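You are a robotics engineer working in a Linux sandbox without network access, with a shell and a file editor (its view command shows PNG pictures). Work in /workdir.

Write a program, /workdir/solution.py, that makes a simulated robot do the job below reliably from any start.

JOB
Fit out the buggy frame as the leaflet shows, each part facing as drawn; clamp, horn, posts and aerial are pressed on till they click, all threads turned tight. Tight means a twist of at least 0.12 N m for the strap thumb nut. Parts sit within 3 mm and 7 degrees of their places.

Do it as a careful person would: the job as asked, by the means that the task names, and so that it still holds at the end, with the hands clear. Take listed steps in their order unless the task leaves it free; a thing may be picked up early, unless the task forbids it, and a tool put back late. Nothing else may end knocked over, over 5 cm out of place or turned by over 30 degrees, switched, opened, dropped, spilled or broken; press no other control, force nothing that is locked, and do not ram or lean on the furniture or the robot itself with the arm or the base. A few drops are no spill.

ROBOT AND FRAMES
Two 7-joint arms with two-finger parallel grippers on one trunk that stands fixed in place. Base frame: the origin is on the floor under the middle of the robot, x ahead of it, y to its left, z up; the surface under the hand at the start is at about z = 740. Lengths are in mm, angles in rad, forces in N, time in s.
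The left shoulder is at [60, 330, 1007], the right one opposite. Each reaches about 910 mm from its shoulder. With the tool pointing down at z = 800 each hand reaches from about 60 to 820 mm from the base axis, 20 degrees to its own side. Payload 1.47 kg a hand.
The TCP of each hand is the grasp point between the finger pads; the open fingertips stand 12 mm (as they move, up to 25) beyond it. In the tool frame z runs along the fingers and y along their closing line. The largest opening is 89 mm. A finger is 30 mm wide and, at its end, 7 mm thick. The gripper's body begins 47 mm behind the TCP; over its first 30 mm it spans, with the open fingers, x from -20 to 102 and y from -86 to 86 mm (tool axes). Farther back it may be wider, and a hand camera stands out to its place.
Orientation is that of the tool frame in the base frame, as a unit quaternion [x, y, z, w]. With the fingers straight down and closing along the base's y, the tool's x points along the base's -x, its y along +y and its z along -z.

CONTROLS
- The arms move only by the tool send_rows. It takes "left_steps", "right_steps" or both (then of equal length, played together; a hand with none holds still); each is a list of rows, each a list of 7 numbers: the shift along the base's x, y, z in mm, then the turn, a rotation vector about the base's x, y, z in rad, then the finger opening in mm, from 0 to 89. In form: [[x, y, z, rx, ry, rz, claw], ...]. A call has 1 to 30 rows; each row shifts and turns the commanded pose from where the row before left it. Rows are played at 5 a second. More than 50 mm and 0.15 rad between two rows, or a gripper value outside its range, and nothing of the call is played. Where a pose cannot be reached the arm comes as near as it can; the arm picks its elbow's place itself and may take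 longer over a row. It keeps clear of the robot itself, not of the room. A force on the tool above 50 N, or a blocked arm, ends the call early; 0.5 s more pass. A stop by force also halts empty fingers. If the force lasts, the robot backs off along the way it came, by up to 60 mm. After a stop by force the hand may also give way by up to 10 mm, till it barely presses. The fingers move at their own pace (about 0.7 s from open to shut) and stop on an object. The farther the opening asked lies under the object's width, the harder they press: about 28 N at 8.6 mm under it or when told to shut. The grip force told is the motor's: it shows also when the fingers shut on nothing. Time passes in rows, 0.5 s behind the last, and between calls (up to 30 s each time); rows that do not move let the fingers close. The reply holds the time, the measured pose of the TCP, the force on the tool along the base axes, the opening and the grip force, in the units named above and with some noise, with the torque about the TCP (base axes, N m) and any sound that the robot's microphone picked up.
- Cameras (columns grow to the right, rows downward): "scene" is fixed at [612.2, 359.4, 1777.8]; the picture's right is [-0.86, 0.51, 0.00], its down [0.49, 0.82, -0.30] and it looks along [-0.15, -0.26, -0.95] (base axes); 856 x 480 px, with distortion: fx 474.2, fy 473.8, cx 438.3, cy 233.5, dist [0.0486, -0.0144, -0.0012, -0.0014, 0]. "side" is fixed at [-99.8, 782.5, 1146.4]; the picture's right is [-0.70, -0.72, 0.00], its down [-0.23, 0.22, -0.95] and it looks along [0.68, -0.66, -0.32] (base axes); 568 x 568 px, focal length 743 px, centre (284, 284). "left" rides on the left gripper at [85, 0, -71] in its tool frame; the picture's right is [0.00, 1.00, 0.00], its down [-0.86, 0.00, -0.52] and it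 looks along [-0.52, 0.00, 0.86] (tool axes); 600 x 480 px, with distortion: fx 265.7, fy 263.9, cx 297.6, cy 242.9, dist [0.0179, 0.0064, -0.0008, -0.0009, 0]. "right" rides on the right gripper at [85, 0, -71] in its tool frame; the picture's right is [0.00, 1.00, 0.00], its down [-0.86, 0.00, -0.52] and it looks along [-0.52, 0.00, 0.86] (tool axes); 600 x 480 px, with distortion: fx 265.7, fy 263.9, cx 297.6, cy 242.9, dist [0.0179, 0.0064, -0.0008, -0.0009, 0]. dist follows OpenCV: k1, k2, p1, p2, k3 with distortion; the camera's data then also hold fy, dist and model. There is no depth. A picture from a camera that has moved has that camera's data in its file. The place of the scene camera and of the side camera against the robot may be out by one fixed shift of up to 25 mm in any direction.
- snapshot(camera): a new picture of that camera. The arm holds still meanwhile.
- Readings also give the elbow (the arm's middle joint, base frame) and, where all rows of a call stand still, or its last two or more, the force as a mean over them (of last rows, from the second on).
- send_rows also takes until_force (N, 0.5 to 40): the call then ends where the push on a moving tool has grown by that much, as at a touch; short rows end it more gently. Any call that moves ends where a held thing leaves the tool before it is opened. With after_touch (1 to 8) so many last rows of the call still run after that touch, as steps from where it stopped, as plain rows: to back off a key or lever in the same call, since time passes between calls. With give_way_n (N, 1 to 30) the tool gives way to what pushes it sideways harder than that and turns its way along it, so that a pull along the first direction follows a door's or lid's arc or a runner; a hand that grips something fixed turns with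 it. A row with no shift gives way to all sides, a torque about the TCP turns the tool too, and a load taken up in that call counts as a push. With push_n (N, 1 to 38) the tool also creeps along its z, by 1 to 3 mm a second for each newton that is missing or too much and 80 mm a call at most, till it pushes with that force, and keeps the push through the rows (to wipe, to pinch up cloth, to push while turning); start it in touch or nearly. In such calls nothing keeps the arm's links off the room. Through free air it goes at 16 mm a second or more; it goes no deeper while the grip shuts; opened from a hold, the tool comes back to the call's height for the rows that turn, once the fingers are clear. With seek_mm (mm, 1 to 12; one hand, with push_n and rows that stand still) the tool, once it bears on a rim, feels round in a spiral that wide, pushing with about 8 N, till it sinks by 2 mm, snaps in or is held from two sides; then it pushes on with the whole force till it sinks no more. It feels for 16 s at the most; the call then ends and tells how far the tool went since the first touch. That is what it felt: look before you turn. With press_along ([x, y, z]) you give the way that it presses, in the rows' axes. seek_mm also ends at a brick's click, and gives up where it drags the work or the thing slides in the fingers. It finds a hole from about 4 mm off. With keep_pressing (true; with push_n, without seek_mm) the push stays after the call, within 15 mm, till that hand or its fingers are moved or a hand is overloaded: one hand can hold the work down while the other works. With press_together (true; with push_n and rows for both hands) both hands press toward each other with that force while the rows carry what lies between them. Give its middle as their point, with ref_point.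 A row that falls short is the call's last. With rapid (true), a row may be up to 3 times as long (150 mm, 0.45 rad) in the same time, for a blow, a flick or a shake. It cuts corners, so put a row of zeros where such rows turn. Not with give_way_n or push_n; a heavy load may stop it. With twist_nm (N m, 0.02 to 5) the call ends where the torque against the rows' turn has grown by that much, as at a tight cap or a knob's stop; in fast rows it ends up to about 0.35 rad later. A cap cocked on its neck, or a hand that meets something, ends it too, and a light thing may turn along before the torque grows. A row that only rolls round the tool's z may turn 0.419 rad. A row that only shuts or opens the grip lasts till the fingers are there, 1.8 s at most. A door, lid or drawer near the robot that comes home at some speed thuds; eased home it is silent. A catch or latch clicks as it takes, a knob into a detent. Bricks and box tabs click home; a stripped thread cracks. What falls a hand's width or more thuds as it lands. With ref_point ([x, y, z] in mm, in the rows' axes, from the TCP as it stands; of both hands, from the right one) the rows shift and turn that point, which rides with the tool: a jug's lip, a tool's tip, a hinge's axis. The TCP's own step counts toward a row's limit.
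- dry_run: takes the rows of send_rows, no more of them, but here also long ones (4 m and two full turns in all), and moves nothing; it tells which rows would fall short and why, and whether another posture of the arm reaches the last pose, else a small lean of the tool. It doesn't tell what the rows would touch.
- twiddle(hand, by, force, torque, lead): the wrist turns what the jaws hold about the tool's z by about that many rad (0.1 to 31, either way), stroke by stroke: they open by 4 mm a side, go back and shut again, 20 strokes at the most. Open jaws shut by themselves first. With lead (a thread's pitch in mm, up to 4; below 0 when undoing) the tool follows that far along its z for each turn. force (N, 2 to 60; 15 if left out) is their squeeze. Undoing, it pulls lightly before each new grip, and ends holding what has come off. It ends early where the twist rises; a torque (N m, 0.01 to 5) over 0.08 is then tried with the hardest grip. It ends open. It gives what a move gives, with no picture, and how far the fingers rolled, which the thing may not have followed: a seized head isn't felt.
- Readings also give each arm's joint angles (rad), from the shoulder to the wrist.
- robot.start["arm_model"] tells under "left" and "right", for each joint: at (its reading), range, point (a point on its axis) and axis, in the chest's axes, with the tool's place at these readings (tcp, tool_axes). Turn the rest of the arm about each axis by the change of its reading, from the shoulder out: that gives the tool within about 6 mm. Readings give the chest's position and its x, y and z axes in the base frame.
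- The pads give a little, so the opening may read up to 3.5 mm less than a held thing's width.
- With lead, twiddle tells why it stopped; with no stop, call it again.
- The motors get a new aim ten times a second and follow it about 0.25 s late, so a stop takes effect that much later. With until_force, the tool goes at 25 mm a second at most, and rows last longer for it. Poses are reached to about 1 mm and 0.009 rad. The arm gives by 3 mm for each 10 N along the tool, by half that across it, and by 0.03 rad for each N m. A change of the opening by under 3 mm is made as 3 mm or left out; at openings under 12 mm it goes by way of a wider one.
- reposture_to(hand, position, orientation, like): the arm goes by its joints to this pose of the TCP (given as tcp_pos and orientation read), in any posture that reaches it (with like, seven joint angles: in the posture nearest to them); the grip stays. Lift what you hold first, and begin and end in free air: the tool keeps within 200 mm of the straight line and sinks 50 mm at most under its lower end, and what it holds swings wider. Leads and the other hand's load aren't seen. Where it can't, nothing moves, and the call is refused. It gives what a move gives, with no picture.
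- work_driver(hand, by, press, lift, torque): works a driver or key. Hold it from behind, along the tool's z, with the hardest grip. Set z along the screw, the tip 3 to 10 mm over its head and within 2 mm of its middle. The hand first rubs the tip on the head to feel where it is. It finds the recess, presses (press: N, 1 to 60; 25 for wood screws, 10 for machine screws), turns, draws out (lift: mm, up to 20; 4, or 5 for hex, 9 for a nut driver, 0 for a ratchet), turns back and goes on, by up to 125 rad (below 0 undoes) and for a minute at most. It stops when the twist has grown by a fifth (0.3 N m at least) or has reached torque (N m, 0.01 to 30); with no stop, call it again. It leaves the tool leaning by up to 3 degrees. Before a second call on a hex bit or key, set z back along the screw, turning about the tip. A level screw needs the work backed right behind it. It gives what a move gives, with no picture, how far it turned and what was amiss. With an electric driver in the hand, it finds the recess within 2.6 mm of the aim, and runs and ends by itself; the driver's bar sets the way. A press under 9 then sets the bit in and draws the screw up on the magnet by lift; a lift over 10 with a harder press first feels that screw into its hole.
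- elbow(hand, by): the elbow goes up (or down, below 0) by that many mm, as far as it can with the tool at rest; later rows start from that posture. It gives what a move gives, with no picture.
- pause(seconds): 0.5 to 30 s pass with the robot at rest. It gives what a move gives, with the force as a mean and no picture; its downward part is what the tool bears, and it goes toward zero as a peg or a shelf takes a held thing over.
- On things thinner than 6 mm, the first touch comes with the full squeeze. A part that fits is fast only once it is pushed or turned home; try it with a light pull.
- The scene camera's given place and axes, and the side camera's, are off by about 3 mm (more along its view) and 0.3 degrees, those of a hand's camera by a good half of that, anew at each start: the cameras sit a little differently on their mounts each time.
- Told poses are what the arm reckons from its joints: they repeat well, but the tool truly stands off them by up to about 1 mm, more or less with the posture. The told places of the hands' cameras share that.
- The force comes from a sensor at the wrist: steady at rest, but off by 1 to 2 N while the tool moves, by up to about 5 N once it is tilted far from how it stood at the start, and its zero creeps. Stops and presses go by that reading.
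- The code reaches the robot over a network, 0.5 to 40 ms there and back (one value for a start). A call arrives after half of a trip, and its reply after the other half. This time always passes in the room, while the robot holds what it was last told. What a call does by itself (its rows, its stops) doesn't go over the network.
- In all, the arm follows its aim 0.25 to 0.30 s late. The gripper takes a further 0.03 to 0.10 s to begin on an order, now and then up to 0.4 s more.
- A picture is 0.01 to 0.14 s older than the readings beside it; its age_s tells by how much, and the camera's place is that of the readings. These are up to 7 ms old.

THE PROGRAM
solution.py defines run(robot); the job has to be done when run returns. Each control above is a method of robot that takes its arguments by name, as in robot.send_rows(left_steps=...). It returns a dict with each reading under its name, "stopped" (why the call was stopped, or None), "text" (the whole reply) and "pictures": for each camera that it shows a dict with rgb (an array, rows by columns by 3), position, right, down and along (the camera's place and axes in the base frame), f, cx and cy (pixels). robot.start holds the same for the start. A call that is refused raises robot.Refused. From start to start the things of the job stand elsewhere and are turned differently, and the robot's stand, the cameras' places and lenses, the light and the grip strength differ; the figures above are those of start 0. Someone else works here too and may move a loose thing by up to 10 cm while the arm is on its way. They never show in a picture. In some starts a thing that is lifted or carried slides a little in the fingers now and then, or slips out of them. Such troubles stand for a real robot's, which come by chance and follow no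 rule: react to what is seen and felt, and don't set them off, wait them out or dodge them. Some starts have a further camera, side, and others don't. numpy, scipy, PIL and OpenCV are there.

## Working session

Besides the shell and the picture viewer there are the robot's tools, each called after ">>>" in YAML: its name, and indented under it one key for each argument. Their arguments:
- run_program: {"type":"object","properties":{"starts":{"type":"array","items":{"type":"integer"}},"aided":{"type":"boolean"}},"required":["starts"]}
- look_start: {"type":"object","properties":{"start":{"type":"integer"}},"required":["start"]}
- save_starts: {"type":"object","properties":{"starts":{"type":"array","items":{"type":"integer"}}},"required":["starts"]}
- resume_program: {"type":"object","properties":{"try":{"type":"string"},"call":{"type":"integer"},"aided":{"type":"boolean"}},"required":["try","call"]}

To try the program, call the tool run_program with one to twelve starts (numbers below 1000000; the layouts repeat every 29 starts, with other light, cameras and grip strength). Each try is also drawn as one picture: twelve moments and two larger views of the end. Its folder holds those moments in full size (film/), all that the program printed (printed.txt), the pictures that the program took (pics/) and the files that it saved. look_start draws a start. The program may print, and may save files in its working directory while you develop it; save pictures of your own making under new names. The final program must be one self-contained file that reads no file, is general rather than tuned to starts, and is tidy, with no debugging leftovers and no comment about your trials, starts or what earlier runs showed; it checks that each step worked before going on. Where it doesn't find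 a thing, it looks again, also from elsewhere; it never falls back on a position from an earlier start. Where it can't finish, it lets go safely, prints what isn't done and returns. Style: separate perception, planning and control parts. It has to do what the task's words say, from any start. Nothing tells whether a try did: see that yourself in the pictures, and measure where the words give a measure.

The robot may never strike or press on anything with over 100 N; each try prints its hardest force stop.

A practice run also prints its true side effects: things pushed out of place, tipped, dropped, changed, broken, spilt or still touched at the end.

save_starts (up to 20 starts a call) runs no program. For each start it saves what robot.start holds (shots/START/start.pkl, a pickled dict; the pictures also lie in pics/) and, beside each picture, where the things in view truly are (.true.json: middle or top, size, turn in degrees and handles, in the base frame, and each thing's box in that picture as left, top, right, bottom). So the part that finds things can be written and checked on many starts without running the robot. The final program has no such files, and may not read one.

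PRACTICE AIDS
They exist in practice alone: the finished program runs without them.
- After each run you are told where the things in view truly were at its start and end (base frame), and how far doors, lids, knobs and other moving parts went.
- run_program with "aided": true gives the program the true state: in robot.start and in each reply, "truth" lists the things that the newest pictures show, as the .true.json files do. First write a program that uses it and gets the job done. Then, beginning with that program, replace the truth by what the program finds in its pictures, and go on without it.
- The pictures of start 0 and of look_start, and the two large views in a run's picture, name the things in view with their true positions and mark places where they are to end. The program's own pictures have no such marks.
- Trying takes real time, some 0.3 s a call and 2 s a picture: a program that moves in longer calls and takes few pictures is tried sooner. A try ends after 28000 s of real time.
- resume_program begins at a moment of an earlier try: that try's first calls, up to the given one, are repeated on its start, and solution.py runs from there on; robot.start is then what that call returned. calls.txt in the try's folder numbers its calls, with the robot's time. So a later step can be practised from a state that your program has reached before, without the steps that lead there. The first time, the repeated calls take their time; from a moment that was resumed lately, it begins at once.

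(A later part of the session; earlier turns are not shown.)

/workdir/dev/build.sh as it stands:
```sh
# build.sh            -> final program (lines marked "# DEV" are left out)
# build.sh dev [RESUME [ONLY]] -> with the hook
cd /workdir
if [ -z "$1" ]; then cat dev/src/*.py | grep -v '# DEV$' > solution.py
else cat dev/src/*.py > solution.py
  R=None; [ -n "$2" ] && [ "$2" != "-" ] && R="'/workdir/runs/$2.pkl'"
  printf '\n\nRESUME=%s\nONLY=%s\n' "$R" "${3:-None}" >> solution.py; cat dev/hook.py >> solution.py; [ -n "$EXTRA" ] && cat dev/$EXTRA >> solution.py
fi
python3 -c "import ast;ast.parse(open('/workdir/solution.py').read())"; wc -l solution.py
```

```bash
cd /workdir; cat dev/src/f_control.py
```

```text
# ======================================================================================
# Control
# ======================================================================================

TABLE = 740.0
TIGHT = 0.18  # N m, the twist that the thumb nuts are turned to
PITCH = 1.0   # mm, of their thread
RUN_DOWN = 27  # rad that a started nut turns at least before it bears on the strap
PRESS = 40    # N, the most that a clicking part is pushed with
SETTLE = 8    # N, a push that a part does not yet slide in the fingers under
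GIVE = 0.4    # mm that the arm gives for each N
# Where a part is tried round its seat if it does not go in at once.
SPOTS = [1.1 * np.array([i + j / 2, 0.9 * j, 0]) for i in range(-3, 4) for j in range(-3, 4)]


class Mishap(Exception):
    """A move or a check went wrong; the step can be tried anew."""


# A picture that the reckoning cannot cope with is dealt with like a mishap.
TROUBLES = (Mishap, ArithmeticError, LookupError, ValueError, cv2.error)


class Hand:
    """One arm with its gripper and camera."""

    def __init__(self, robot, side):
        self.robot, self.side = robot, side
        self.out = 1 if side == "left" else -1
        self.arm, self.camera = Arm(robot.start, side), Camera()
        self.thing = self.hold = self.width = None  # what it holds, its pose in the tool's axes, its width
        self.anchor = None                          # that pose as it was gripped, or last seen to have moved
        self.square = False                         # whether that grip is good for seating the thing
        self.parked = self.clicked = False
        self.claw = 89.0
        self.read(robot.start)

    def read(self, reply):
        self.reply = reply
        orientation = Rotation.from_quat(reply[self.side + "_orientation"])
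        self.tool = pose(reply[self.side + "_tcp_pos"], orientation.as_matrix())
        self.angles = np.array(reply[self.side + "_joint angles"])
        self.opening = reply[self.side + "_opening"]
        self.load = reply[self.side + "_contact_force"][2]
        self.clicked |= any(sound in str(reply.get("heard")) for sound in ("snap", "click"))
        if self.thing:
            self.thing.place = self.tool @ self.hold

    def order(self, control, **arguments):
        """Uses one of the robot's controls; tells why it stopped early, if it did."""
        try:
            self.read(getattr(self.robot, control)(**arguments))
        except self.robot.Refused as refusal:
            raise Mishap(f"the robot refused: {refusal}") from refusal
        return self.reply["stopped"]

    @property
    def slipped(self):
        """Whether the fingers have shut much farther than on the thing that they should hold."""
        return self.thing is not None and self.opening < self.width - min(6, self.width / 2)

    def rows(self, tools):
        return [[*(b[:3, 3] - a[:3, 3]), *rotvec_of(b[:3, :3] @ a[:3, :3].T), self.claw]
                for a, b in zip([self.tool] + tools, tools)]

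    def can_follow(self, tools):
        """Whether the robot reckons that the arm gets through these poses."""
        rows = self.rows(tools[::-1][::len(tools) // 30 + 1][::-1])
        try:
            return "fall short" not in self.robot.dry_run(**{self.side + "_steps": rows})["text"]
        except self.robot.Refused:
            return False

    def play(self, tools, claw=None, **options):
        """Goes through poses of the tool, one for each row; tells why it stopped early, if it did."""
        self.claw = self.claw if claw is None else float(np.clip(claw, 0, 89))
        self.parked = False
        rows = self.rows(tools)
        for first in range(0, len(rows), 30):
            stopped = self.order("send_rows", **{self.side + "_steps": rows[first:first + 30]}, **options)
            if self.slipped:
                raise Mishap(f"the {self.thing.name} slipped")
            if stopped:
                return stopped
        return None

    def follow(self, tools, claw=None):
        """Goes through poses in free air and comes to rest at the last one."""
        stopped = self.play(tools + tools[-1:], claw)
        if stopped:
            raise Mishap(f"the {self.side} hand was {stopped}")
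        if np.linalg.norm(self.tool[:3, 3] - tools[-1][:3, 3]) > 6 or angle_between(self.tool, tools[-1]) > 0.06:
            note("short", tools[-1][:3, 3].round(), tools[-1][:3, 2].round(2), self.tool[:3, 3].round(), round(angle_between(self.tool, tools[-1]), 2), self.angles.round(2), brief(self.reply))  # DEV
            raise Mishap(f"the {self.side} hand fell short")

    def go(self, goal, claw=None, step=30):
        self.follow(between(self.tool, goal, step=step) or [goal], claw)

    def feel(self, goal, force, step):
        """Goes to a pose till it touches; tells whether it did."""
        return bool(self.play(between(self.tool, goal, step=step) or [goal], until_force=force))

    def hover(self, goal):
        """Goes to a pose close by, and corrects what the joints' friction leaves."""
        for _ in range(3):
            self.go(goal)
            if np.linalg.norm(self.tool[:2, 3] - goal[:2, 3]) < 0.35:
                break

    def press(self, force, depth):
        """Presses down from a touch till just after a click, with that force at most and no deeper than depth.

        The arm gives outward under such a load, so the aim leans inward, and any drift is steered out.
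        """
        start = aim = self.tool[:3, 3]
        unloaded, down = self.load, 0.17 * unit((self.arm.shoulder - start) * (1, 1, 0)) - Z
        for _ in range(16):
            last = self.clicked
            step = (3 if self.load < unloaded + 30 else 1.5) * down + (start - self.tool[:3, 3]) * (0.7, 0.7, 0)
            aim = aim + step
            if self.play([shifted(self.tool, step)] * 2):
                return
            note(f"({self.load:.0f}N {self.tool[2, 3] - start[2]:.1f}{' click' * self.clicked})", end=" ")  # DEV
            if last or self.load > unloaded + force or self.tool[2, 3] < start[2] - depth:
                break
        note("press", (self.tool[:3, 3] - start).round(1), self.reply[self.side + "_contact_force"], self.clicked)  # DEV
        self.play([shifted(self.tool, share * (self.tool[:3, 3] - aim)) for share in (0.4, 0.8, 1, 1)])

    def start_thread(self, unloaded):
        """Gives the held nut its first turn under a light push; tells by a light pull whether it has taken."""
        pushing, axis = shifted(self.tool, -2.5 * Z), self.thing.middle
        turns = [turned(pushing, -angle * Z, axis) for angle in np.linspace(0, 2.5, 20)]
        self.play(turns + [shifted(turns[-1], 2.1 * Z)] * 2)
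        note("pull", round(unloaded - self.load, 1), (self.tool[:3, 3] - pushing[:3, 3] - 2.5 * Z).round(1), end=" ")  # DEV
        for _ in range(6):
            self.play([shifted(self.tool, 1.5 * Z)] * 3)
            pull = unloaded - self.load
            note(f"({pull:.1f}N {self.tool[2, 3] - pushing[2, 3] - 2.5:.1f})", end=" ")  # DEV
            if pull > 3:
                self.play([shifted(self.tool, -(1 + GIVE * pull) * Z)] * 2)
                return True
        return False

    def grip(self, claw):
        self.play([self.tool] * 2, claw)

    def still_holds(self):
        """Shuts the fingers anew on the held thing; tells whether it is still between them."""
        self.order("send_rows", **{self.side + "_steps": [[0] * 7] * 2})
        note("still", self.opening, end=" ")  # DEV
        if self.opening < self.width - 3.5:
            self.width, self.square = self.opening + 1, False
        return self.opening > 1.5

    def look(self):
        picture = self.robot.snapshot(camera=self.side)["pictures"][self.side]
        return View(picture, self.camera, self.tool, self.opening)

    def raise_elbow(self):
        if 0.5 < abs(self.angles[2]) < np.pi - 0.5:
            self.order("elbow", hand=self.side, by=150)


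class Lookout:
    """Takes the hands about, and keeps the scene up to date with their cameras."""

    # Where the left hand looks from at first: place, yaw and lean. The right one mirrors it.
    SURVEY = [((340, 130, 980), 0, 0), ((340, 390, 980), 0.6, 0), ((540, 300, 1000), 1.57, 0),
              ((540, 50, 1000), 1.57, 0), ((590, 130, 1040), 3.14, 0.42), ((590, 400, 1040), 3.14, 0.42)]

    def __init__(self, robot):
        self.robot = robot
        self.hands = {side: Hand(robot, side) for side in ("left", "right")}
        self.scene = None

    @property
    def holder(self):
        return next((hand for hand in self.hands.values() if hand.thing), None)

    def travel(self, hand, goal, claw=None):
        for other in self.hands.values():
            if other is not hand:
                self.park(other)
        self.move(hand, goal, claw)

    def route(self, hand, goal, claw=None):
        """The best way to a pose, and whether the arm can follow it."""
        if self.scene is None:
            winding = hand.arm.winding(hand.tool, hand.angles, goal, hand.arm.solve(goal[None])[0][0])
            return between(hand.tool, goal, winding) or [goal], True
        load = few_points(hand.thing.kind.shape, hand.hold, 150) if hand.thing else None
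        openings = [hand.opening] if claw is None or abs(claw - hand.opening) < 3 else [hand.opening, claw]
        choices = ways(hand.arm, hand.tool, hand.angles, goal, openings, load, Terrain(self.scene, hand.thing))
        best = next(choices)
        good = next(filter(hand.can_follow, itertools.chain([best], itertools.islice(choices, 14))), None)
        note(*["route", good is not None] * (good is not best), end=" " * (good is not best))  # DEV
        return good or best, good is not None

    def unwind(self, hand):
        """Takes a hand high up before its shoulder, and the arm into its usual posture."""
        x, y, _ = hand.tool[:3, 3]
        high = tool_pose((np.clip(x, 380, 480), hand.out * max(hand.out * y, 80), 1020), lean_and_yaw(hand.tool)[1])
        hand.play(self.route(hand, high)[0])
        if hand.tool[2, 3] > 900:
            with contextlib.suppress(Mishap):
                hand.order("reposture_to", hand=hand.side, position=list(high[:3, 3]),
                           orientation=list(Rotation.from_matrix(high[:3, :3]).as_quat()),
                           like=list(hand.arm.solve(high[None])[0][0]))
        note("unwound", hand.angles.round(2), brief(hand.reply))  # DEV

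    def move(self, hand, goal, claw=None):
        hand.raise_elbow()
        tools, good = self.route(hand, goal, claw)
        if not good or (abs(hand.angles[2]) > 1.4 and not hand.thing):
            self.unwind(hand)
            tools, _ = self.route(hand, goal, claw)
        try:
            hand.follow(tools, claw)
        except Mishap:
            if not hand.slipped:
                hand.arm.barred.append(goal)
            raise

    def park(self, hand):
        if not hand.parked:
            yaw = hand.out * np.clip(hand.out * lean_and_yaw(hand.tool)[1], 0.7, 3.0)
            self.move(hand, tool_pose(PARK * (1, hand.out, 1), yaw))
            hand.parked = True

    def survey(self):
        """Looks the table over with both hands and finds the things on it; again, from elsewhere, if need be."""
        views = []
        for aside in (0, 40, 80):
            for hand in self.hands.values():
                own = []
                for (x, y, z), yaw, lean in self.SURVEY:
                    self.travel(hand, tool_pose((x, (y + aside) * hand.out, z), yaw * hand.out, -lean * Y), 89)
                    own.append(hand.look())
                hand.camera.calibrate(own)
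                views += own
            self.scene = Scene(views, TABLE)
            self.scene.take_stock(views)
            if self.scene.named("frame"):
                return
        raise Mishap("the frame is not found")

    def look_at(self, point, distance, earlier=()):
        """A view of a point, if a hand can get one; a hand that holds something keeps the turn."""
        hands = [self.holder] if self.holder else self.hands.values()
        for farther in (0, 60):
            hand, tool = vantage(hands, Terrain(self.scene, hands[0].thing if self.holder else None), point,
                                 distance + farther, [view.eye for view in earlier])
            if hand:
                self.travel(hand, tool, None if hand.thing else 89)
                return [hand.look()]
        return []

    def look_twice(self, point):
        """Two close views of a point, from different sides."""
        views = self.look_at(point, 170)
        return views + self.look_at(point, 170, views)

    def sightings(self, name):
        """What may be a missing thing: at and round where it was lost, then round the frame, the faint ones last."""
        scene = self.scene
        middle = np.r_[scene.named("frame")[0].middle[:2], scene.level]
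        lost = [np.r_[place[:2], scene.level] for place in scene.lost.get(name, [])]
        points = [middle + (x, y, 0) for x in (-220, -30, 160) for y in (-350, -120, 110, 340)]
        points.sort(key=lambda point: np.linalg.norm(point - (lost or [middle])[-1]))
        region = ROUGH.grown(scene.top, 24) * ROUGH.around(middle, 540) * (scene.unknown < scene.level + 60)
        region *= np.abs(ROUGH.centres[..., 1] - middle[1]) < 470
        for place in lost:
            if sum(np.linalg.norm(place - other) < 15 for other in lost) > 2:
                region *= 1 - ROUGH.around(place, 25)
        haunts, scene.haunts = scene.haunts, []
        for thing, place in itertools.product(haunts, lost[-1:]):
            if thing.name == name and (region * ROUGH.around(place, 25))[ROUGH.index(thing.middle)]:
                yield thing
        views, faint = [], []
        for point, clear in [(point, 0.35) for point in 3 * lost[-1:]] + [(point, 0.5) for point in points]:
            views = views[-2:] + self.look_at(point, 250, views[-2:])
            if views:
                scene.review(views[-1], point)
                for thing in scene.spot([name], views[-1:], region * ROUGH.around(point, 220), 0.35, usual=False):
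                    if thing.score > clear:
                        region *= 1 - ROUGH.around(thing.middle, 12)
                        yield thing
                    else:
                        faint.append(thing)
        for thing in sorted(faint, key=lambda thing: -thing.score):
            if region[ROUGH.index(thing.middle)]:
                region *= 1 - ROUGH.around(thing.middle, 20)
                yield thing

    def hunt(self, name):
        """Finds a missing thing: the first sighting that close views bear out, or else the likeliest one."""
        studied = []
        for thing in self.sightings(name):
            note("hunted", name, thing.middle.round(), round(thing.score, 2))  # DEV
            self.scene.things.append(thing)
            try:
                views = self.look_twice(thing.middle)
                studied += [thing] if views and self.scene.refit(thing, views) else []
< truncated lines 306-441 >
... off = carry(inverse(hand.tool), goal[:3, 3]) * (1, 0, 1)
                hand.thing, hand.hold = thing, pose(off) @ inverse(leg.grip)
                hand.width, hand.square = leg.width if leg.square else hand.opening + 1, leg.square
                if not leg.square:  # the fingers have drawn it to their middle
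                    hand.hold[1, 3] -= carry(hand.hold, thing.kind.shape.middle)[1]
                hand.anchor = hand.hold
                return hand, unloaded
            hand.grip(wide)
        note("missed by", (hand.tool[:3, 3] - goal[:3, 3]).round(1))  # DEV
        self.shunned.append(goal)
        self.scene.forget(thing)
        hand.go(hand.tool @ pose(-60 * Z))
        raise Mishap(f"the fingers missed the {thing.name}")

    def pick(self, thing, leg):
        """Grips a thing, lifts it and measures how it is held."""
        hand, unloaded = self.grasp(thing, leg)
        gripping = hand.tool
        hand.go(shifted(gripping, 16 * Z), step=6)
        note(f"weight {unloaded - hand.load:.1f}", end=" ")  # DEV
        if unloaded - hand.load > thing.kind.weight + 2:
            self.shunned.append(gripping)
            hand.go(gripping, step=6)
            self.let_go(hand)
            self.check_frame(hand.look(), thing.middle, 3)
            raise Mishap(f"something else comes up with the {thing.name}")
        hand.go(shifted(gripping, 45 * Z))
        self.check_hold(hand, hand.look())

    def let_go(self, hand):
        """Opens a little till the thing is at rest, then as far as there is room, and backs off."""
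        room = Terrain(self.scene, hand.thing).room(hand.tool, hand.width)
        hand.thing = None
        hand.play([hand.tool] * 6, hand.width + 3)
        if room > RELEASE:
            hand.grip(hand.width + room)
        hand.play([hand.tool @ pose(-back * Z) for back in (5, 15, 35, 60, 60)])

    def put(self, hand, target):
        """Sets the held thing down on the table."""
        self.travel(hand, shifted(target, 30 * Z) @ inverse(hand.hold))
        view = hand.look()
        self.scene.review(view, hand.thing.middle, hand.thing)
        self.check_hold(hand, view)
        goal = target @ inverse(hand.hold)
        if not hand.feel(shifted(goal, 6 * Z), 5, 4):
            hand.feel(shifted(goal, -2 * Z), 3, 1)
        note("put", (hand.tool[:3, 3] - goal[:3, 3]).round(1))  # DEV
        self.let_go(hand)

    def put_aside(self, hand, target):
        """Sets the held thing down on the table, and looks how it came to rest."""
        thing = hand.thing
        self.put(hand, target)
        self.scene.forget(thing)
        views = self.look_twice(thing.middle)
        for found in self.scene.find([thing.name], views, ROUGH.around(thing.middle, 50), 0.55, usual=False):
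            self.scene.refit(found, views)
            self.scene.lost[thing.name].pop()
            note("rests", round(found.score, 2), found.place[2, :3].round(2), true_places(self, found))  # DEV


class Job(Handler):
    """Fits the parts one after the other."""

    def aim(self, hand, step, variant, play):
        """Measures the frame and the held thing in one view; gives the tool's pose that seats the thing."""
        view = hand.look()
        if not self.check_frame(view, self.scene.seat(step)[:3, 3], play) and play > 1:
            self.find_frame()
            raise Mishap("the frame is not where it was")
        self.check_hold(hand, view)
        return self.scene.seat(step) @ variant @ inverse(hand.hold)

    def align(self, hand, step, variant):
        """Brings the held thing right over its seat; gives the tool's pose that seats it."""
        self.travel(hand, shifted(self.scene.seat(step) @ variant, (step.entry + 25) * Z) @ inverse(hand.hold))
        goal = self.aim(hand, step, variant, 3)
        for _ in range(3):
            hand.go(shifted(goal, (step.entry + 4) * Z))
            goal = self.aim(hand, step, variant, 0.5)
            if np.linalg.norm(hand.tool[:2, 3] - goal[:2, 3]) < 0.8 and angle_between(hand.tool, goal) < 0.02:
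                break
        return goal

    @staticmethod
    def probe(hand, step, goal):
        """Lowers the held thing at its seat, and then round it, till it sinks in; tells whether it did."""
        sunk = {None: 3, "click": 0.65 * step.entry, "thread": step.entry - 0.7}[step.fastening]
        spots = np.array(SPOTS) @ turn(Z * lean_and_yaw(goal)[1]).T
        least, best = np.inf, np.zeros(3)
        for _ in range(13):
            number = np.argmin(np.linalg.norm(spots - best, axis=1) + 0.5 * np.linalg.norm(spots, axis=1))
            spot, spots = spots[number], np.delete(spots, number, 0)
            hand.hover(shifted(goal, spot + (step.entry + 3) * Z))
            note("over", (hand.tool[:2, 3] - goal[:2, 3]).round(1), end=" ")  # DEV
            hand.feel(shifted(goal, spot - 8 * Z), 3.5, 1.5)
            if sunk < hand.tool[2, 3] - goal[2, 3] < step.entry - 0.5:  # it is partly in, and may only rub
                note("rubs", round(hand.tool[2, 3] - goal[2, 3], 1), end=" ")  # DEV
                hand.feel(shifted(hand.tool, -8 * Z), 4, 1.5)
            height = hand.tool[2, 3] - goal[2, 3]
            note("down", (hand.tool[:3, 3] - goal[:3, 3]).round(1))  # DEV
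            if height < sunk or hand.clicked:
                return True
            if height > step.entry + 2.2:  # it meets the rim too early, so it has slid down in the fingers
                hand.hold = inverse(hand.tool) @ shifted(hand.thing.place, (step.entry - height - 1) * Z)
                hand.anchor = hand.hold
                break
            if height < least - 0.6:
                least, best = height, spot
            hand.go(shifted(hand.tool, (step.entry + 3 - height) * Z), step=6)
        return False

    def lower(self, hand, step, variant):
        """Lowers the held thing into its seat; gives the tool's pose that would have it home."""
        for _ in range(2):
            if step.fastening == "thread":  # the wrist needs room for the nut's first turn
                wrist = hand.arm.solve((self.scene.seat(step) @ variant @ inverse(hand.hold))[None])[0][0, 6]
                variant = variant @ flat_pose(0, 0, 0, max(wrist - 0.2, 0))
            goal = self.align(hand, step, variant)
            unloaded = hand.load
            if self.probe(hand, step, goal) and (step.fastening != "thread" or hand.start_thread(unloaded)):
                return goal
            hand.go(shifted(hand.tool, 15 * Z), step=6)
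        hand.square = False
        self.shunned.append(goal)
        raise Mishap(f"the {step.name} does not go into its seat")

    def tighten(self, hand, step):
        """Turns the nut in the fingers down its stud; tells whether it went all the way and is tight."""
        nut, rolled = hand.thing, 0.0
        hand.thing, hand.claw = None, hand.width + 8
        for _ in range(5):
            stopped = hand.order("twiddle", hand=hand.side, by=31, force=15, torque=TIGHT, lead=PITCH)
            note("twiddled", (hand.tool[:3, 3] - self.scene.seat(step)[:3, 3]).round(1), brief(hand.reply))  # DEV
            rolled += hand.reply["fingers rolled"]
            if "torque" in str(stopped) and rolled > RUN_DOWN:
                hand.thing = nut
                self.let_go(hand)
                return True
            self.check_frame(hand.look(), nut.middle, 2)
            nut.place = self.scene.seat(step)
            hand.feel(tool_pose(nut.place[:3, 3] + (fingertip(hand.width) + 2.2) * Z,
                                lean_and_yaw(hand.tool)[1]), 4, 1.5)
        for _ in range(4):  # it binds: take it off again
            stopped = hand.order("twiddle", hand=hand.side, by=-31, force=15, torque=2 * TIGHT, lead=-PITCH)
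            note("undone", (hand.tool[:3, 3] - self.scene.seat(step)[:3, 3]).round(1), hand.opening, brief(hand.reply))  # DEV
            if hand.opening < hand.width + 2:
                hand.thing, hand.claw, hand.square = nut, 0, False
                hand.go(shifted(hand.tool, 30 * Z), step=6)
                break
        return False

    def press_crown(self, hand, step):
        """Presses a part home with the tips of the shut fingers."""
        tool = over_crown(hand.arm, hand.angles, carry(self.scene.seat(step), step.crown))
        self.travel(hand, shifted(tool, 35 * Z), 0)
        hand.hover(shifted(tool, (step.entry + 3) * Z))
        hand.feel(shifted(tool, -3 * Z), 3, 1.5)
        note("on crown", (hand.tool[:3, 3] - tool[:3, 3]).round(1))  # DEV
        hand.press(PRESS, 6)
        hand.play([shifted(hand.tool, rise * Z) for rise in (10, 25, 40)])
        hand.grip(60)

    def confirm(self, views, thing, step, height=0.0):
        """Measures a thing that was let go on its seat, so high over it; tells whether it sits right.

        A part that is yet to be pressed home may lean; a tall one is measured less closely against the frame.
        """
        self.check_frame(views[0], thing.middle, 3)
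        seat = shifted(self.scene.seat(step), height * Z)
        most_off, most_lean = 3.3 if step.name in STAYS else 2.2, 0.2 if step.crown else 0.08
        for least in (0.5, 0.0):
            thing.place = seat
            seen = self.scene.refit(thing, views)
            off, lean, twist = thing.misfit(seat)
            note_fit("seated", Fit(thing.place, thing.score * seen), seat, thing.middle); note(true_places(self, thing))  # DEV
            if seen and thing.score > least and off < most_off and twist < 0.075 and lean < most_lean:
                return True
            if least:
                views = views + self.look_at(thing.middle, 170, views)
        if not seen:
            self.lose(thing, views)
        return False

    def seat(self, hand, target, step):
        """Sets the held thing into its seat and makes it fast."""
        thing, hand.clicked = hand.thing, False
        goal = self.lower(hand, step, inverse(self.scene.seat(step)) @ target)
        if step.fastening == "thread":
            done = self.tighten(hand, step)
        elif step.crown:
            hand.press(SETTLE, step.entry)
            height = np.clip(hand.tool[2, 3] - goal[2, 3], 1, 3)
            self.let_go(hand)
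            if not hand.clicked and self.confirm([hand.look()], thing, step, height):
                self.press_crown(hand, step)
            done = hand.clicked
        elif step.fastening == "click":
            hand.press(PRESS, 9)
            if not hand.clicked:  # it may only stand on the pin, and would fall
                hand.square = False
                self.shunned.append(goal)
                hand.go(shifted(hand.tool, 15 * Z), step=6)
                raise Mishap(f"the {thing.name} does not click")
            self.let_go(hand)
            done = True
        else:
            self.let_go(hand)
            done = self.confirm([hand.look()], thing, step)
        thing.seated = done
        if step.fastening:
            if done:
                thing.place = self.scene.seat(step)
            self.check_frame(hand.look(), thing.middle, 3)
            note(true_places(self, thing))  # DEV
        if not done:
            raise Mishap(f"the {thing.name} is not home")

    def advance(self, step):
        """Takes a step's part one leg on its way."""
        if self.holder:
            leg = self.plan(self.holder.thing, step)
        else:
            if all(thing.seated for thing in self.scene.named(step.name)):
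                self.hunt(step.name)
            thing = min((thing for thing in self.scene.named(step.name) if not thing.seated),
                        key=lambda thing: np.linalg.norm(thing.middle - self.scene.seat(step)[:3, 3]))
            leg = self.approach(thing, step)
            self.scene.haunts = [Thing(thing.name, place) for place in (thing.place, self.scene.seat(step))]
            self.pick(thing, leg)
        if leg.last:
            self.seat(self.holder, leg.target, step)
        else:
            self.put_aside(self.holder, leg.target)

    def fitted(self, step):
        """The thing that is in a step's seat, if there is one."""
        return next((thing for thing in self.scene.named(step.name)
                     if thing.seated and thing.misfit(self.scene.seat(step))[0] < 10), None)

    def recover(self, step, mishap):
        """Tells of a mishap, and gives up a thing that has left the fingers with it."""
        print(f"{step.name}: {mishap}")
        note(*[__import__("traceback").format_exc()] * (not isinstance(mishap, Mishap)), end="")  # DEV
        if (hand := self.holder) and not hand.still_holds():
            self.scene.forget(hand.thing)
            hand.thing = None

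    def fit(self, step):
        """Takes a step's part to its seat, anew after each mishap."""
        self.shunned = []
        for hand in self.hands.values():
            hand.arm.barred = []
        for _ in range(18):
            try:
                self.advance(step)
            except TROUBLES as mishap:
                self.recover(step, mishap)
            if self.fitted(step):
                return
        raise Mishap(f"the {step.name} could not be fitted")

    def recheck(self, step):
        """Sees to it that a part which stands loosely in its slot has stayed upright, or fits it anew."""
        for _ in range(4):
            try:
                thing = self.fitted(step)
                views = self.look_at(thing.middle, 170)
                if not views or self.confirm(views, thing, step):
                    return
                thing.seated = False
                raise Mishap(f"the {thing.name} leans")
            except TROUBLES as mishap:
                self.recover(step, mishap)
            if not self.fitted(step):
                self.fit(step)
        raise Mishap(f"the {step.name} does not stay upright")

    def withdraw(self):
        """Puts down what is still held, and takes both hands clear."""
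        for _ in range(3):
            try:
                if hand := self.holder:
                    leg = Planner(self.hands, self.scene, hand.thing, grips="skew").plan()
                    if leg and hand.still_holds():
                        self.put(hand, leg.target)
                    hand.thing = None
                for hand in self.hands.values():
                    self.park(hand)
                return
            except TROUBLES as mishap:
                print(f"withdrawing: {mishap}")


def run(robot):
    job = Job(robot)
    tasks = [(job.fit, step) for step in STEPS] + [(job.recheck, step) for step in STEPS if step.name in STAYS]
    try:
        job.survey()
        while tasks:
            task, step = tasks[0]
            task(step)
            tasks.pop(0)
    except TROUBLES as mishap:
        print(f"Giving up: {mishap}.")
    job.withdraw()
    undone = dict.fromkeys(step.name for _, step in tasks)
    print(f"Not done: {', '.join(undone)}." if undone else "All parts are fitted.")
```

```bash
cd /workdir; sed -n 300,445p dev/src/f_control.py
```

```text
        for thing in self.sightings(name):
            note("hunted", name, thing.middle.round(), round(thing.score, 2))  # DEV
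            self.scene.things.append(thing)
            try:
                views = self.look_twice(thing.middle)
                studied += [thing] if views and self.scene.refit(thing, views) else []
            finally:
                self.scene.things.remove(thing)
            if not self.scene.top[ROUGH.index(thing.middle)]:  # the floor beyond the table's edge looks dark, too
                thing.score *= 0.6
            note("studied", thing in studied, round(thing.score, 2), true_places(self, thing))  # DEV
            if thing in studied and thing.score > 0.52:
                break
        if not studied:
            raise Mishap(f"the {name} is not found")
        self.scene.add([max(studied, key=lambda thing: thing.score)])

    def study(self, thing):
        """Fits a thing that may lean to two close views."""
        views = self.look_twice(thing.middle)
        before = thing.place  # DEV
        if views and not self.scene.refit(thing, views):
            self.lose(thing, views)
        note_fit("studied", Fit(thing.place, thing.score), before, thing.middle); note(true_places(self, thing))  # DEV

    def lose(self, thing, views):
        """Gives up a thing's place, and looks for it in the views round there."""
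        self.scene.forget(thing)
        self.scene.find([thing.name], views, ROUGH.around(thing.middle, 130), 0.6)
        raise Mishap(f"the {thing.name} is not where it was")

    def check_frame(self, view, near, play):
        """Brings the frame's pose up to date from a close view; tells whether that shows it."""
        frame = self.scene.named("frame")[0]
        fit = fit_pose(frame.kind.shape, frame.place, [view], play * np.array([1, 1, 0.2, 0.001, 0.001, 0.006]),
                       [view.gripper + self.scene.bodies(frame)], pivot=carry(inverse(frame.place), near),
                       reach=int(3 + 4 * play))
        note_fit("frame", fit, frame.place, near)  # DEV
        if fit.share > 0.3:
            self.scene.move_frame(fit.place)
        return fit.share > 0.3

    def find_frame(self):
        """Looks for the frame from high above."""
        frame = self.scene.named("frame")[0]
        found = search("frame", frame.kind.rests, self.look_at(frame.middle, 300), ROUGH.around(frame.middle, 170),
                       np.full(ROUGH.size, self.scene.level), [], 4)
        if found and found[0].score > 0.3:
            note_fit("found frame", Fit(found[0].place, found[0].score), frame.place, frame.middle)  # DEV
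            self.scene.move_frame(found[0].place)

    def check_hold(self, hand, view):
        """Measures how the held thing lies in the fingers, in which it may have slid down or tipped."""
        thing, pads = hand.thing, (fingertip(hand.opening) - 6) * Z
        fit = fit_held(Thing(thing.name, hand.tool @ hand.anchor), view, carry(hand.tool, pads),
                       self.scene.bodies(thing))
        note_fit("held", Fit(inverse(hand.tool) @ fit.place, fit.share), hand.hold, pads)  # DEV
        hold = inverse(hand.tool) @ fit.place
        tipped = angle_between(hold, hand.hold) > 0.2
        slid = np.linalg.norm(carry(hold @ inverse(hand.hold), pads) - pads) > 2.8
        if fit.share > 0.3:
            hand.hold, thing.place = hold, fit.place
            hand.anchor = hold if tipped or slid else hand.anchor
        note(true_places(self, thing))  # DEV
        if hand.square and (tipped or fit.share < 0.15):
            hand.square = False
            raise Mishap(f"the {thing.name} is no longer square in the fingers")
        if fit.share > 0.3 and (tipped or slid):
            raise Mishap(f"the {thing.name} moved in the fingers")


class Handler(Lookout):
    """Picks things up and puts them down."""

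    def __init__(self, robot):
        super().__init__(robot)
        self.shunned = []  # poses of the tool that went wrong with the present part

    def plan(self, thing, step):
        """The next leg for a thing, lying or held."""
        for grips in ("square", "skew", "cramped")[bool(self.holder and not self.holder.square):]:
            if leg := Planner(self.hands, self.scene, thing, step, self.shunned, grips).plan():
                return leg
        if not self.holder:
            self.drag(thing)
        raise Mishap(f"there is no way to take the {thing.name} to its seat from where it was")

    def drag(self, thing):
        """Draws a hemmed-in thing into the open with the tips of the shut fingers, to be looked for anew."""
        try:
            if way := thing.score > 0.48 and way_out(self.hands.values(), self.scene, thing):
                hand, tool, shift = way
                note("drag", hand.side, tool[:3, 3].round(), shift.round())  # DEV
                self.travel(hand, shifted(tool, 50 * Z), 0)
                hand.go(shifted(tool, 8 * Z))
                if hand.feel(shifted(tool, -6 * Z), 3, 1.5):
                    hand.play(between(hand.tool, shifted(hand.tool, shift), step=4), push_n=5)
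                    thing.place = shifted(thing.place, shift)
                note("dragged", hand.tool[:3, 3].round(), brief(hand.reply))  # DEV
                hand.go(shifted(hand.tool, 50 * Z), step=12)
        finally:
            self.scene.forget(thing)

    def approach(self, thing, step):
        """Brings a hand over the thing and measures where that lies; gives the leg to go with it."""
        if self.scene.unsettled(thing):
            self.study(thing)
        leg = self.plan(thing, step)
        for _ in range(4):
            hand, before = self.hands[leg.side], thing.place
            over, terrain = leg.source @ leg.grip @ pose(-60 * Z), Terrain(self.scene, thing)
            claws = np.minimum(leg.width + np.array([34, 24, PLAY, 6]), 89)
            self.travel(hand, over, next((c for c in claws if terrain.gaps(over[None], c) > 4), claws[-1]))
            view = hand.look()
            self.scene.review(view, thing.middle, thing)
            if not self.scene.refit(thing, [view]):
                self.lose(thing, [view])
            note_fit("lying", Fit(thing.place, thing.score), before, thing.middle); note(true_places(self, thing))  # DEV
            leg.source = thing.place @ inverse(before) @ leg.source
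            if (np.linalg.norm(thing.place[:3, 3] - before[:3, 3]) < 12 and angle_between(thing.place, before) < 0.2
                    and Terrain(self.scene, thing).room(leg.source @ leg.grip, leg.width)):
                return leg
            leg = self.plan(thing, step)
        self.scene.forget(thing)
        raise Mishap(f"no grip on the {thing.name} holds good")

    def grasp(self, thing, leg):
        """Goes down to a thing and grips it; gives the hand, and the load that it felt while empty."""
        hand, goal = self.hands[leg.side], leg.source @ leg.grip
        note(f"== {thing.name}: {leg.side} w{leg.width:.1f} last {leg.last} square {leg.square} cost {leg.cost:.1f} t={hand.reply['clock']}", [round(np.degrees(np.arccos(np.clip(-(p @ leg.grip)[2, 2], -1, 1)))) for p in (leg.source, leg.target)], end=" ")  # DEV
        wide = leg.width + Terrain(self.scene, thing).room(goal, leg.width)
        hand.go(goal @ pose(-45 * Z), wide)
        unloaded = hand.load
        touched = hand.feel(goal, 4, 4)
        if np.linalg.norm(hand.tool[:3, 3] - goal[:3, 3]) < 3:
            if touched:
                hand.go(shifted(hand.tool, 0.8 * Z))
            hand.grip(0)
            note("grip", hand.opening, touched)  # DEV
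            least = leg.width - min(4, leg.width / 2) if leg.square else 2
            if least < hand.opening < leg.width + 2.5:
                off = carry(inverse(hand.tool), goal[:3, 3]) * (1, 0, 1)
                hand.thing, hand.hold = thing, pose(off) @ inverse(leg.grip)
                hand.width, hand.square = leg.width if leg.square else hand.opening + 1, leg.square
                if not leg.square:  # the fingers have drawn it to their middle
                    hand.hold[1, 3] -= carry(hand.hold, thing.kind.shape.middle)[1]
```

```bash
cd /workdir; ls runs/059_start228 runs/059_start228/film | head -60; grep -n "DROPPED horn" -A60 runs/059_start228/log.txt | cut -c1-220 | head -110
```

```text
runs/059_start228:
calls.txt
film
film.png
log.txt
looks.pkl
pics
printed.txt
solution.py
state0.pkl
state1.pkl
state10.pkl
state11.pkl
state12.pkl
state13.pkl
state14.pkl
state15.pkl
state16.pkl
state2.pkl
state3.pkl
state4.pkl
state5.pkl
state6.pkl
state7.pkl
state8.pkl
state9.pkl
stateS.pkl

runs/059_start228/film:
00_0s.png
01_54s.png
02_127s.png
03_181s.png
04_284s.png
05_488s.png
06_866s.png
07_1128s.png
08_1429s.png
09_1674s.png
10_2119s.png
11_2651s.png
70:DROPPED horn [ 494. -150.  823.]
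71-
72-!! horn: the horn slipped (call 227)
73-still 0.0 #55 hunted horn [ 524. -155.  775.] 0.47
74-#56 #57 studied True 0.67 TRUE [1.5 1.8 7.2] tilt 145/24 yaw -31.0/140
75-#58 #59 studied 0.76 -1.4 -5.2 -5.9 | 92.7 110.9 -72.9; TRUE [ 0.1  0.3 -0.5] tilt 145/145 yaw -31.0/22
76-drag left [ 526. -155.  795.] [78. 45.  0.]
77-dragged [ 610. -115.  766.] 
78-
79-!! horn: there is no way to take the horn to its seat from where it was (call 252)
80-#60 hunted horn [ 543. -145.  747.] 0.6
81-#61 #62 studied True 0.67 TRUE [-1.1  0.7  1.9] tilt 153/30 yaw -40.0/138
82-#63 #64 studied 0.63 -0.3 0.3 -0.0 | -0.0 0.0 -1.1; TRUE [-0.8  0.5  1.9] tilt 153/30 yaw -40.0/137
83-
84-!! horn: there is no way to take the horn to its seat from where it was (call 269)
85-#65 hunted horn [ 547. -145.  747.] 0.59
86-#66 #67 studied True 0.62 TRUE [-0.7 -1.  -2.4] tilt 153/43 yaw -40.0/134
87-#68 #69 studied 0.68 1.0 -0.8 -4.3 | 15.3 -6.8 3.8; TRUE [-1.   0.9  1.6] tilt 153/27 yaw -40.0/137
88-#70 lying 0.63 -0.2 0.2 -0.0 | 0.0 0.0 -0.0; TRUE [-0.8  0.7  1.6] tilt 153/27 yaw -40.0/137
89-== horn: left w56.3 last False square False cost 19.3 t=489.5 [0, 14] missed by [ 0.3 -1.  17. ]
90-
91-!! horn: the fingers missed the horn (call 291)
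92-hunted horn [ 543. -149.  750.] 0.0
93-#71 #72 studied True 0.72 TRUE [-0.3 -0.9  0.8] tilt 135/133 yaw -56.0/79
94-#73 #74 studied 0.68 0.1 -0.2 -0.0 | -0.0 0.0 0.2; TRUE [-0.4 -0.7  0.8] tilt 135/133 yaw -56.0/79
95-
96-!! horn: there is no way to take the horn to its seat from where it was (call 303)
97-#75 hunted horn [507. -11. 787.] 0.65
98-#76 #77 studied True 0.58 TRUE [  17.3 -150.2  -13.5] tilt 135/107 yaw -56.0/-84
99-#78 #79 studied 0.56 0.9 -2.7 -2.4 | -46.3 5.8 1.0; TRUE [  16.1 -150.   -10. ] tilt 135/150 yaw -56.0/-45
100-#80 lying 0.45 -1.7 1.4 0.0 | -0.0 -0.0 0.3; TRUE [  17.8 -151.4  -10. ] tilt 135/150 yaw -56.0/-45
101-#81 
102-!! horn: the horn is not where it was (call 324)
103-#82 hunted horn [529.  -5. 785.] 0.51
104-#83 #84 studied True 0.76 TRUE [  17.7 -146.9  -13.9] tilt 135/33 yaw -56.0/-84
105-#85 #86 studied 0.77 0.5 0.9 -0.7 | 12.5 3.7 4.4; TRUE [  17.1 -147.6  -13. ] tilt 135/35 yaw -56.0/-83
106-#87 lying 0.52 -0.0 -1.7 -0.0 | 0.0 0.0 -0.4; TRUE [  17.2 -145.9  -13. ] tilt 135/35 yaw -56.0/-84
107-== horn: left w61.9 last False square False cost 19.7 t=683.4 [20, 7] grip 0.0 False
108-missed by [  2.6 -10.7  19. ]
109-short [500. -17. 860.] [ 0.21  0.26 -0.94] [497.  -6. 841.] 0.03 [ 0.65  0.46  0.14  1.81 -0.49  0.99 -1.09] 
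110-
111-!! horn: the left hand fell short (call 347)
112-hunted horn [525.   2. 763.] 0.0
113-#88 #89 studied True 0.65 TRUE [  19.9 -146.7  -13. ] tilt 135/81 yaw -60.0/-126
114-#90 #91 studied 0.66 0.5 -0.4 0.0 | 0.0 0.0 -1.6; TRUE [  19.4 -146.4  -13. ] tilt 135/81 yaw -60.0/-128
115-
116-!! horn: there is no way to take the horn to its seat from where it was (call 359)
117-#92 #93 #94 hunted horn [518. -51. 768.] 0.38
118-#95 #96 studied False 0.38 TRUE [ 17.7 -91.6 -17.6] tilt 135/173 yaw -60.0/78
119-#97 #98 #99 #100 #101 #102 #103 #104 #105 #106 #107 #108 
120-!! horn: the horn is not found (call 413)
121-#109 #110 #111 #112 #113 #114 #115 #116 #117 #118 #119 #120 #121 #122 #123 hunted horn [ 834. -378.  747.] 0.45
122-#124 #125 studied False 0.45 TRUE [-297.8  235.3    3.2] tilt 135/24 yaw -60.0/134
123-
124-!! horn: the horn is not found (call 473)
125-#126 #127 #128 #129 #130 #131 #132 #133 #134 #135 #136 #137 #138 #139 #140 
126-!! horn: the horn is not found (call 525)
127-#141 #142 hunted horn [512. -51. 768.] 0.41
128-#143 #144 studied False 0.41 TRUE [ 23.8 -91.8 -17.6] tilt 135/173 yaw -60.0/-71
129-#145 #146 #147 #148 #149 #150 #151 #152 #153 #154 #155 #156 hunted horn [ 835. -382.  747.] 0.52
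130-#157 #158 studied False 0.52 TRUE [-299.2  239.4    3.2] tilt 135/24 yaw -60.0/134
```

View /workdir/runs/059_start228/film.png

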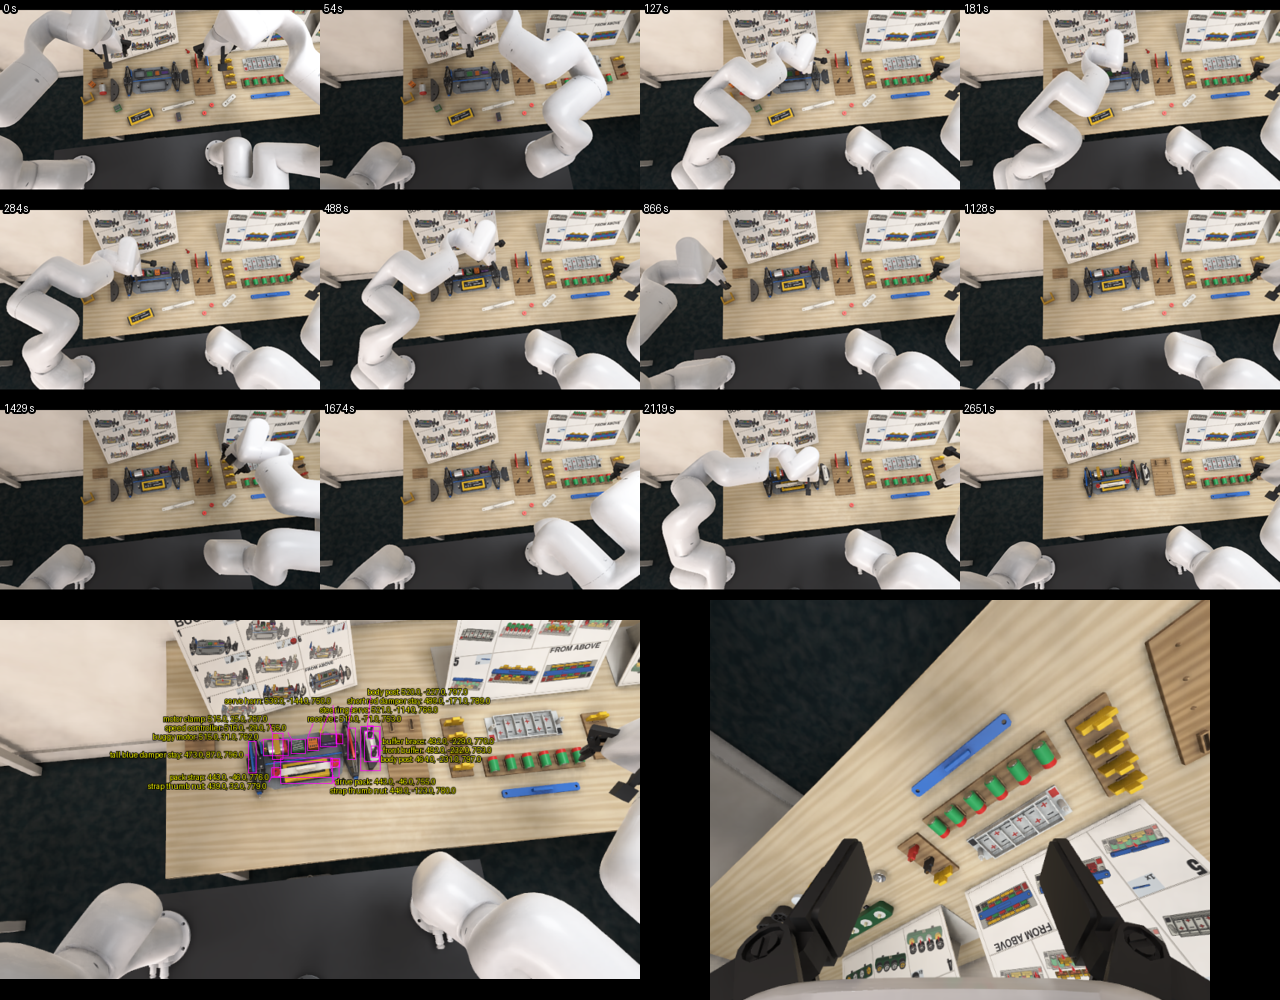

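```bash
cd /workdir; grep -n "DROPPED tall" -A60 runs/059_start211/log.txt | cut -c1-200 | head -70; cat dev/x_drop.py; ls runs/059_start228/pics | wc -l
```

```text
245:DROPPED tall stay [ 675. -196.  845.]
246-
247-!! tall stay: the tall stay slipped (call 855)
248-still 0.0 #187 hunted tall stay [ 678. -190.  742.] 0.81
249-#188 #189 studied True 0.54 TRUE [10.1 -4.3 26.5] tilt 77/90 yaw -31.0/77
250-#190 #191 studied 0.43 -17.2 15.7 0.0 | -0.0 -0.0 102.4; TRUE [ -8.9 -17.8  26.5] tilt 77/90 yaw -31.0/180
251-
252-!! tall stay: there is no way to take the tall stay to its seat from where it was (call 871)
253-#192 hunted tall stay [ 695. -178.  742.] 0.63
254-#193 #194 studied True 0.44 TRUE [ -8.3 -16.5  26.5] tilt 77/90 yaw -31.0/-177
255-#195 hunted tall stay [ 671. -201.  743.] 0.55
256-#196 #197 studied True 0.44 TRUE [ 7.8 -0.6 13.3] tilt 77/91 yaw -31.0/101
257-#198 #199 hunted tall stay [ 678. -179.  747.] 0.69
258-#200 #201 studied True 0.51 TRUE [ 9.9 -8.5 24.6] tilt 77/88 yaw -31.0/77
259-#202 hunted tall stay [ 696. -168.  747.] 0.52
260-#203 #204 studied True 0.47 TRUE [ 9.4 -3.  26.4] tilt 77/90 yaw -31.0/80
261-#205 hunted tall stay [ 685. -207.  742.] 0.6
262-#206 #207 studied True 0.49 TRUE [ 6.9  0.7 26.5] tilt 77/90 yaw -31.0/87
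263-#208 #209 #210 #211 #212 #213 hunted tall stay [ 467. -615.  766.] 0.62
264-#214 #215 studied True 0.44 TRUE [197.7 457.3  26.4] tilt 77/90 yaw -31.0/0
265-#216 #217 #218 #219 #220 studied 0.42 9.4 -3.2 -1.0 | -0.0 0.0 16.0; TRUE [ 1.8 -2.8 25.5] tilt 77/88 yaw -31.0/93
266-
267-!! tall stay: there is no way to take the tall stay to its seat from where it was (call 962)
268-#221 hunted tall stay [ 678. -197.  742.] 0.56
269-#222 #223 studied True 0.55 TRUE [ 7.   2.  26.5] tilt 77/90 yaw -31.0/88
270-#224 #225 studied 0.52 -0.9 7.8 1.2 | 1.4 2.7 -11.7; TRUE [ 9.5 -5.4 25.6] tilt 77/89 yaw -31.0/79
271-
272-!! tall stay: there is no way to take the tall stay to its seat from where it was (call 979)
273-#226 hunted tall stay [ 678. -191.  742.] 0.81
274-#227 #228 studied True 0.49 TRUE [ 9.7 -4.3 26.5] tilt 77/90 yaw -31.0/77
275-#229 #230 hunted tall stay [ 696. -177.  747.] 0.61
276-#231 #232 studied True 0.83 TRUE [ 0.7 -0.8  1.3] tilt 77/76 yaw -31.0/118
277-#233 #234 studied 0.88 0.2 -0.7 1.0 | -2.2 0.2 2.3; TRUE [ 0.6 -0.1  0.3] tilt 77/78 yaw -31.0/120
278-drag right [ 670. -171.  828.] [52. 30.  0.]
279-dragged [ 723. -140.  793.] 
280-
281-!! tall stay: there is no way to take the tall stay to its seat from where it was (call 1012)
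282-#235 hunted tall stay [ 691. -174.  742.] 0.66
283-#236 #237 studied True 0.87 TRUE [ 0.2 -1.6  1.5] tilt 82/81 yaw -41.0/98
284-#238 #239 studied 0.86 -0.2 0.1 -0.0 | 0.0 0.0 0.0; TRUE [ 0.4 -1.7  1.5] tilt 82/81 yaw -41.0/98
285-#240 lying 0.88 0.3 -1.5 0.0 | 0.0 0.0 0.2; TRUE [ 0.1 -0.2  1.4] tilt 82/81 yaw -41.0/98
286-== tall stay: right w5.0 last False square True cost 17.6 t=1716.5 [54, 50] missed by [-3.8 14.3 11.8]
287-
288-!! tall stay: the fingers missed the tall stay (call 1033)
289-#241 hunted tall stay [ 686. -186.  743.] 0.75
290-#242 #243 studied True 0.68 TRUE [ 1.9 -2.8  4.4] tilt 82/85 yaw -41.0/93
291-#244 #245 studied 0.96 2.2 -1.7 3.2 | 5.7 6.0 -0.0; TRUE [ 0.1 -1.4  0.8] tilt 82/83 yaw -41.0/100
292-drag right [ 666. -170.  821.] [48. 13.  0.]
293-dragged [ 720. -155.  791.] 
294-
295-!! tall stay: there is no way to take the tall stay to its seat from where it was (call 1054)
296-#246 hunted tall stay [ 694. -182.  747.] 0.87
297-#247 #248 studied True 0.94 TRUE [-0.2 -0.4  0.4] tilt 95/96 yaw -21.0/70
298-#249 #250 studied 0.88 0.2 0.1 -0.0 | -0.0 -0.0 0.1; TRUE [-0.4 -0.5  0.4] tilt 95/96 yaw -21.0/70
299-
300-!! tall stay: there is no way to take the tall stay to its seat from where it was (call 1069)
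301-#251 hunted tall stay [ 691. -183.  755.] 0.81
302-#252 #253 studied True 0.93 TRUE [ 0.2 -1.   1.6] tilt 95/94 yaw -21.0/69
303-#254 #255 studied 0.95 0.0 -0.1 0.0 | 0.0 -0.0 -0.0; TRUE [ 0.1 -0.9  1.6] tilt 95/94 yaw -21.0/69
304-
305-!! tall stay: there is no way to take the tall stay to its seat from where it was (call 1084)

_follow=Hand.follow; _dropped=set(); _cur=[None]; _rng=np.random.default_rng(int(_time.time()*1e3)%100000); _failed=set()
def _f2(self,tools,claw=None):
    if self.thing and len(tools)>9 and _cur[0] in DROP and _cur[0] not in _dropped:
        _dropped.add(_cur[0]); k=int(_rng.integers(2,len(tools)-2)); th=self.thing
        self.play(tools[:k]); self.thing=None
        self.play(tools[k:k+1]*3,89); th.place=self.tool@self.hold; note('\nDROPPED',th.name,th.middle.round()); self.play(tools[k:k+1]*2,0); self.thing=th; self.play([self.tool])
    _follow(self,tools,claw)
Hand.follow=_f2
DROP=set(_rng.choice([0,1,2,3,4,5,6,7,8,9,10,11,14,15,16],6,replace=False))|{int(_rng.choice([12,13]))}
_NEED={5:0,6:3,8:4,9:7,10:8,11:8,14:9,15:9}
_hf=Job.fit
def _hf2(self,step):
    i=_cur[0]=[k for k,s in enumerate(STEPS) if s is step][0]
    if _NEED.get(i) in _failed: _failed.add(i); return
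    try: _hf(self,step)
    except Mishap as m:
        print('FAILED',m); _failed.add(i); self.withdraw(); _checkpoint(self,i)
Job.fit=_hf2
_rc=Job.recheck
Job.recheck=lambda self,step: self.fitted(step) and _rc(self,step)
722
```

```bash
cd /workdir; bash dev/build.sh; grep -n "DEV\|note(\|note_fit\|true_places\|brief(\|open(\|pickle\|truth" solution.py; awk 'length>120' solution.py | wc -l; python3 -m pyflakes solution.py 2>&1 | head; head -40 solution.py; cp solution.py dev/final_v4.py; diff dev/final_v3.py dev/final_v4.py | grep -c '^[<>]'
```

```text
2525 solution.py
608:    def open(self):
0
python3.13: No module named pyflakes
"""Fits out the buggy frame as its leaflet shows.

The file has five parts: geometry, the models of the things, perception (finding things in
the hand cameras' pictures), planning (grips, postures and ways) and control (the job itself).
Lengths are in mm, angles in rad; a pose is a 4 x 4 matrix.
"""
import contextlib
import copy
import functools
import heapq
import itertools
from dataclasses import dataclass

import cv2
import numpy as np
from scipy.spatial.transform import Rotation

# ======================================================================================
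# Geometry
# ======================================================================================

X, Y, Z = np.eye(3)


def unit(v):
    v = np.asarray(v, float)
    return v / np.maximum(np.linalg.norm(v, axis=-1, keepdims=True), 1e-12)


def turn(rotvec):
    return Rotation.from_rotvec(rotvec).as_matrix()


def rotvec_of(matrix):
    return Rotation.from_matrix(matrix).as_rotvec()


def pose(position=(0, 0, 0), axes=None):
    result = np.eye(4)
    result[:3, 3] = position
119
```

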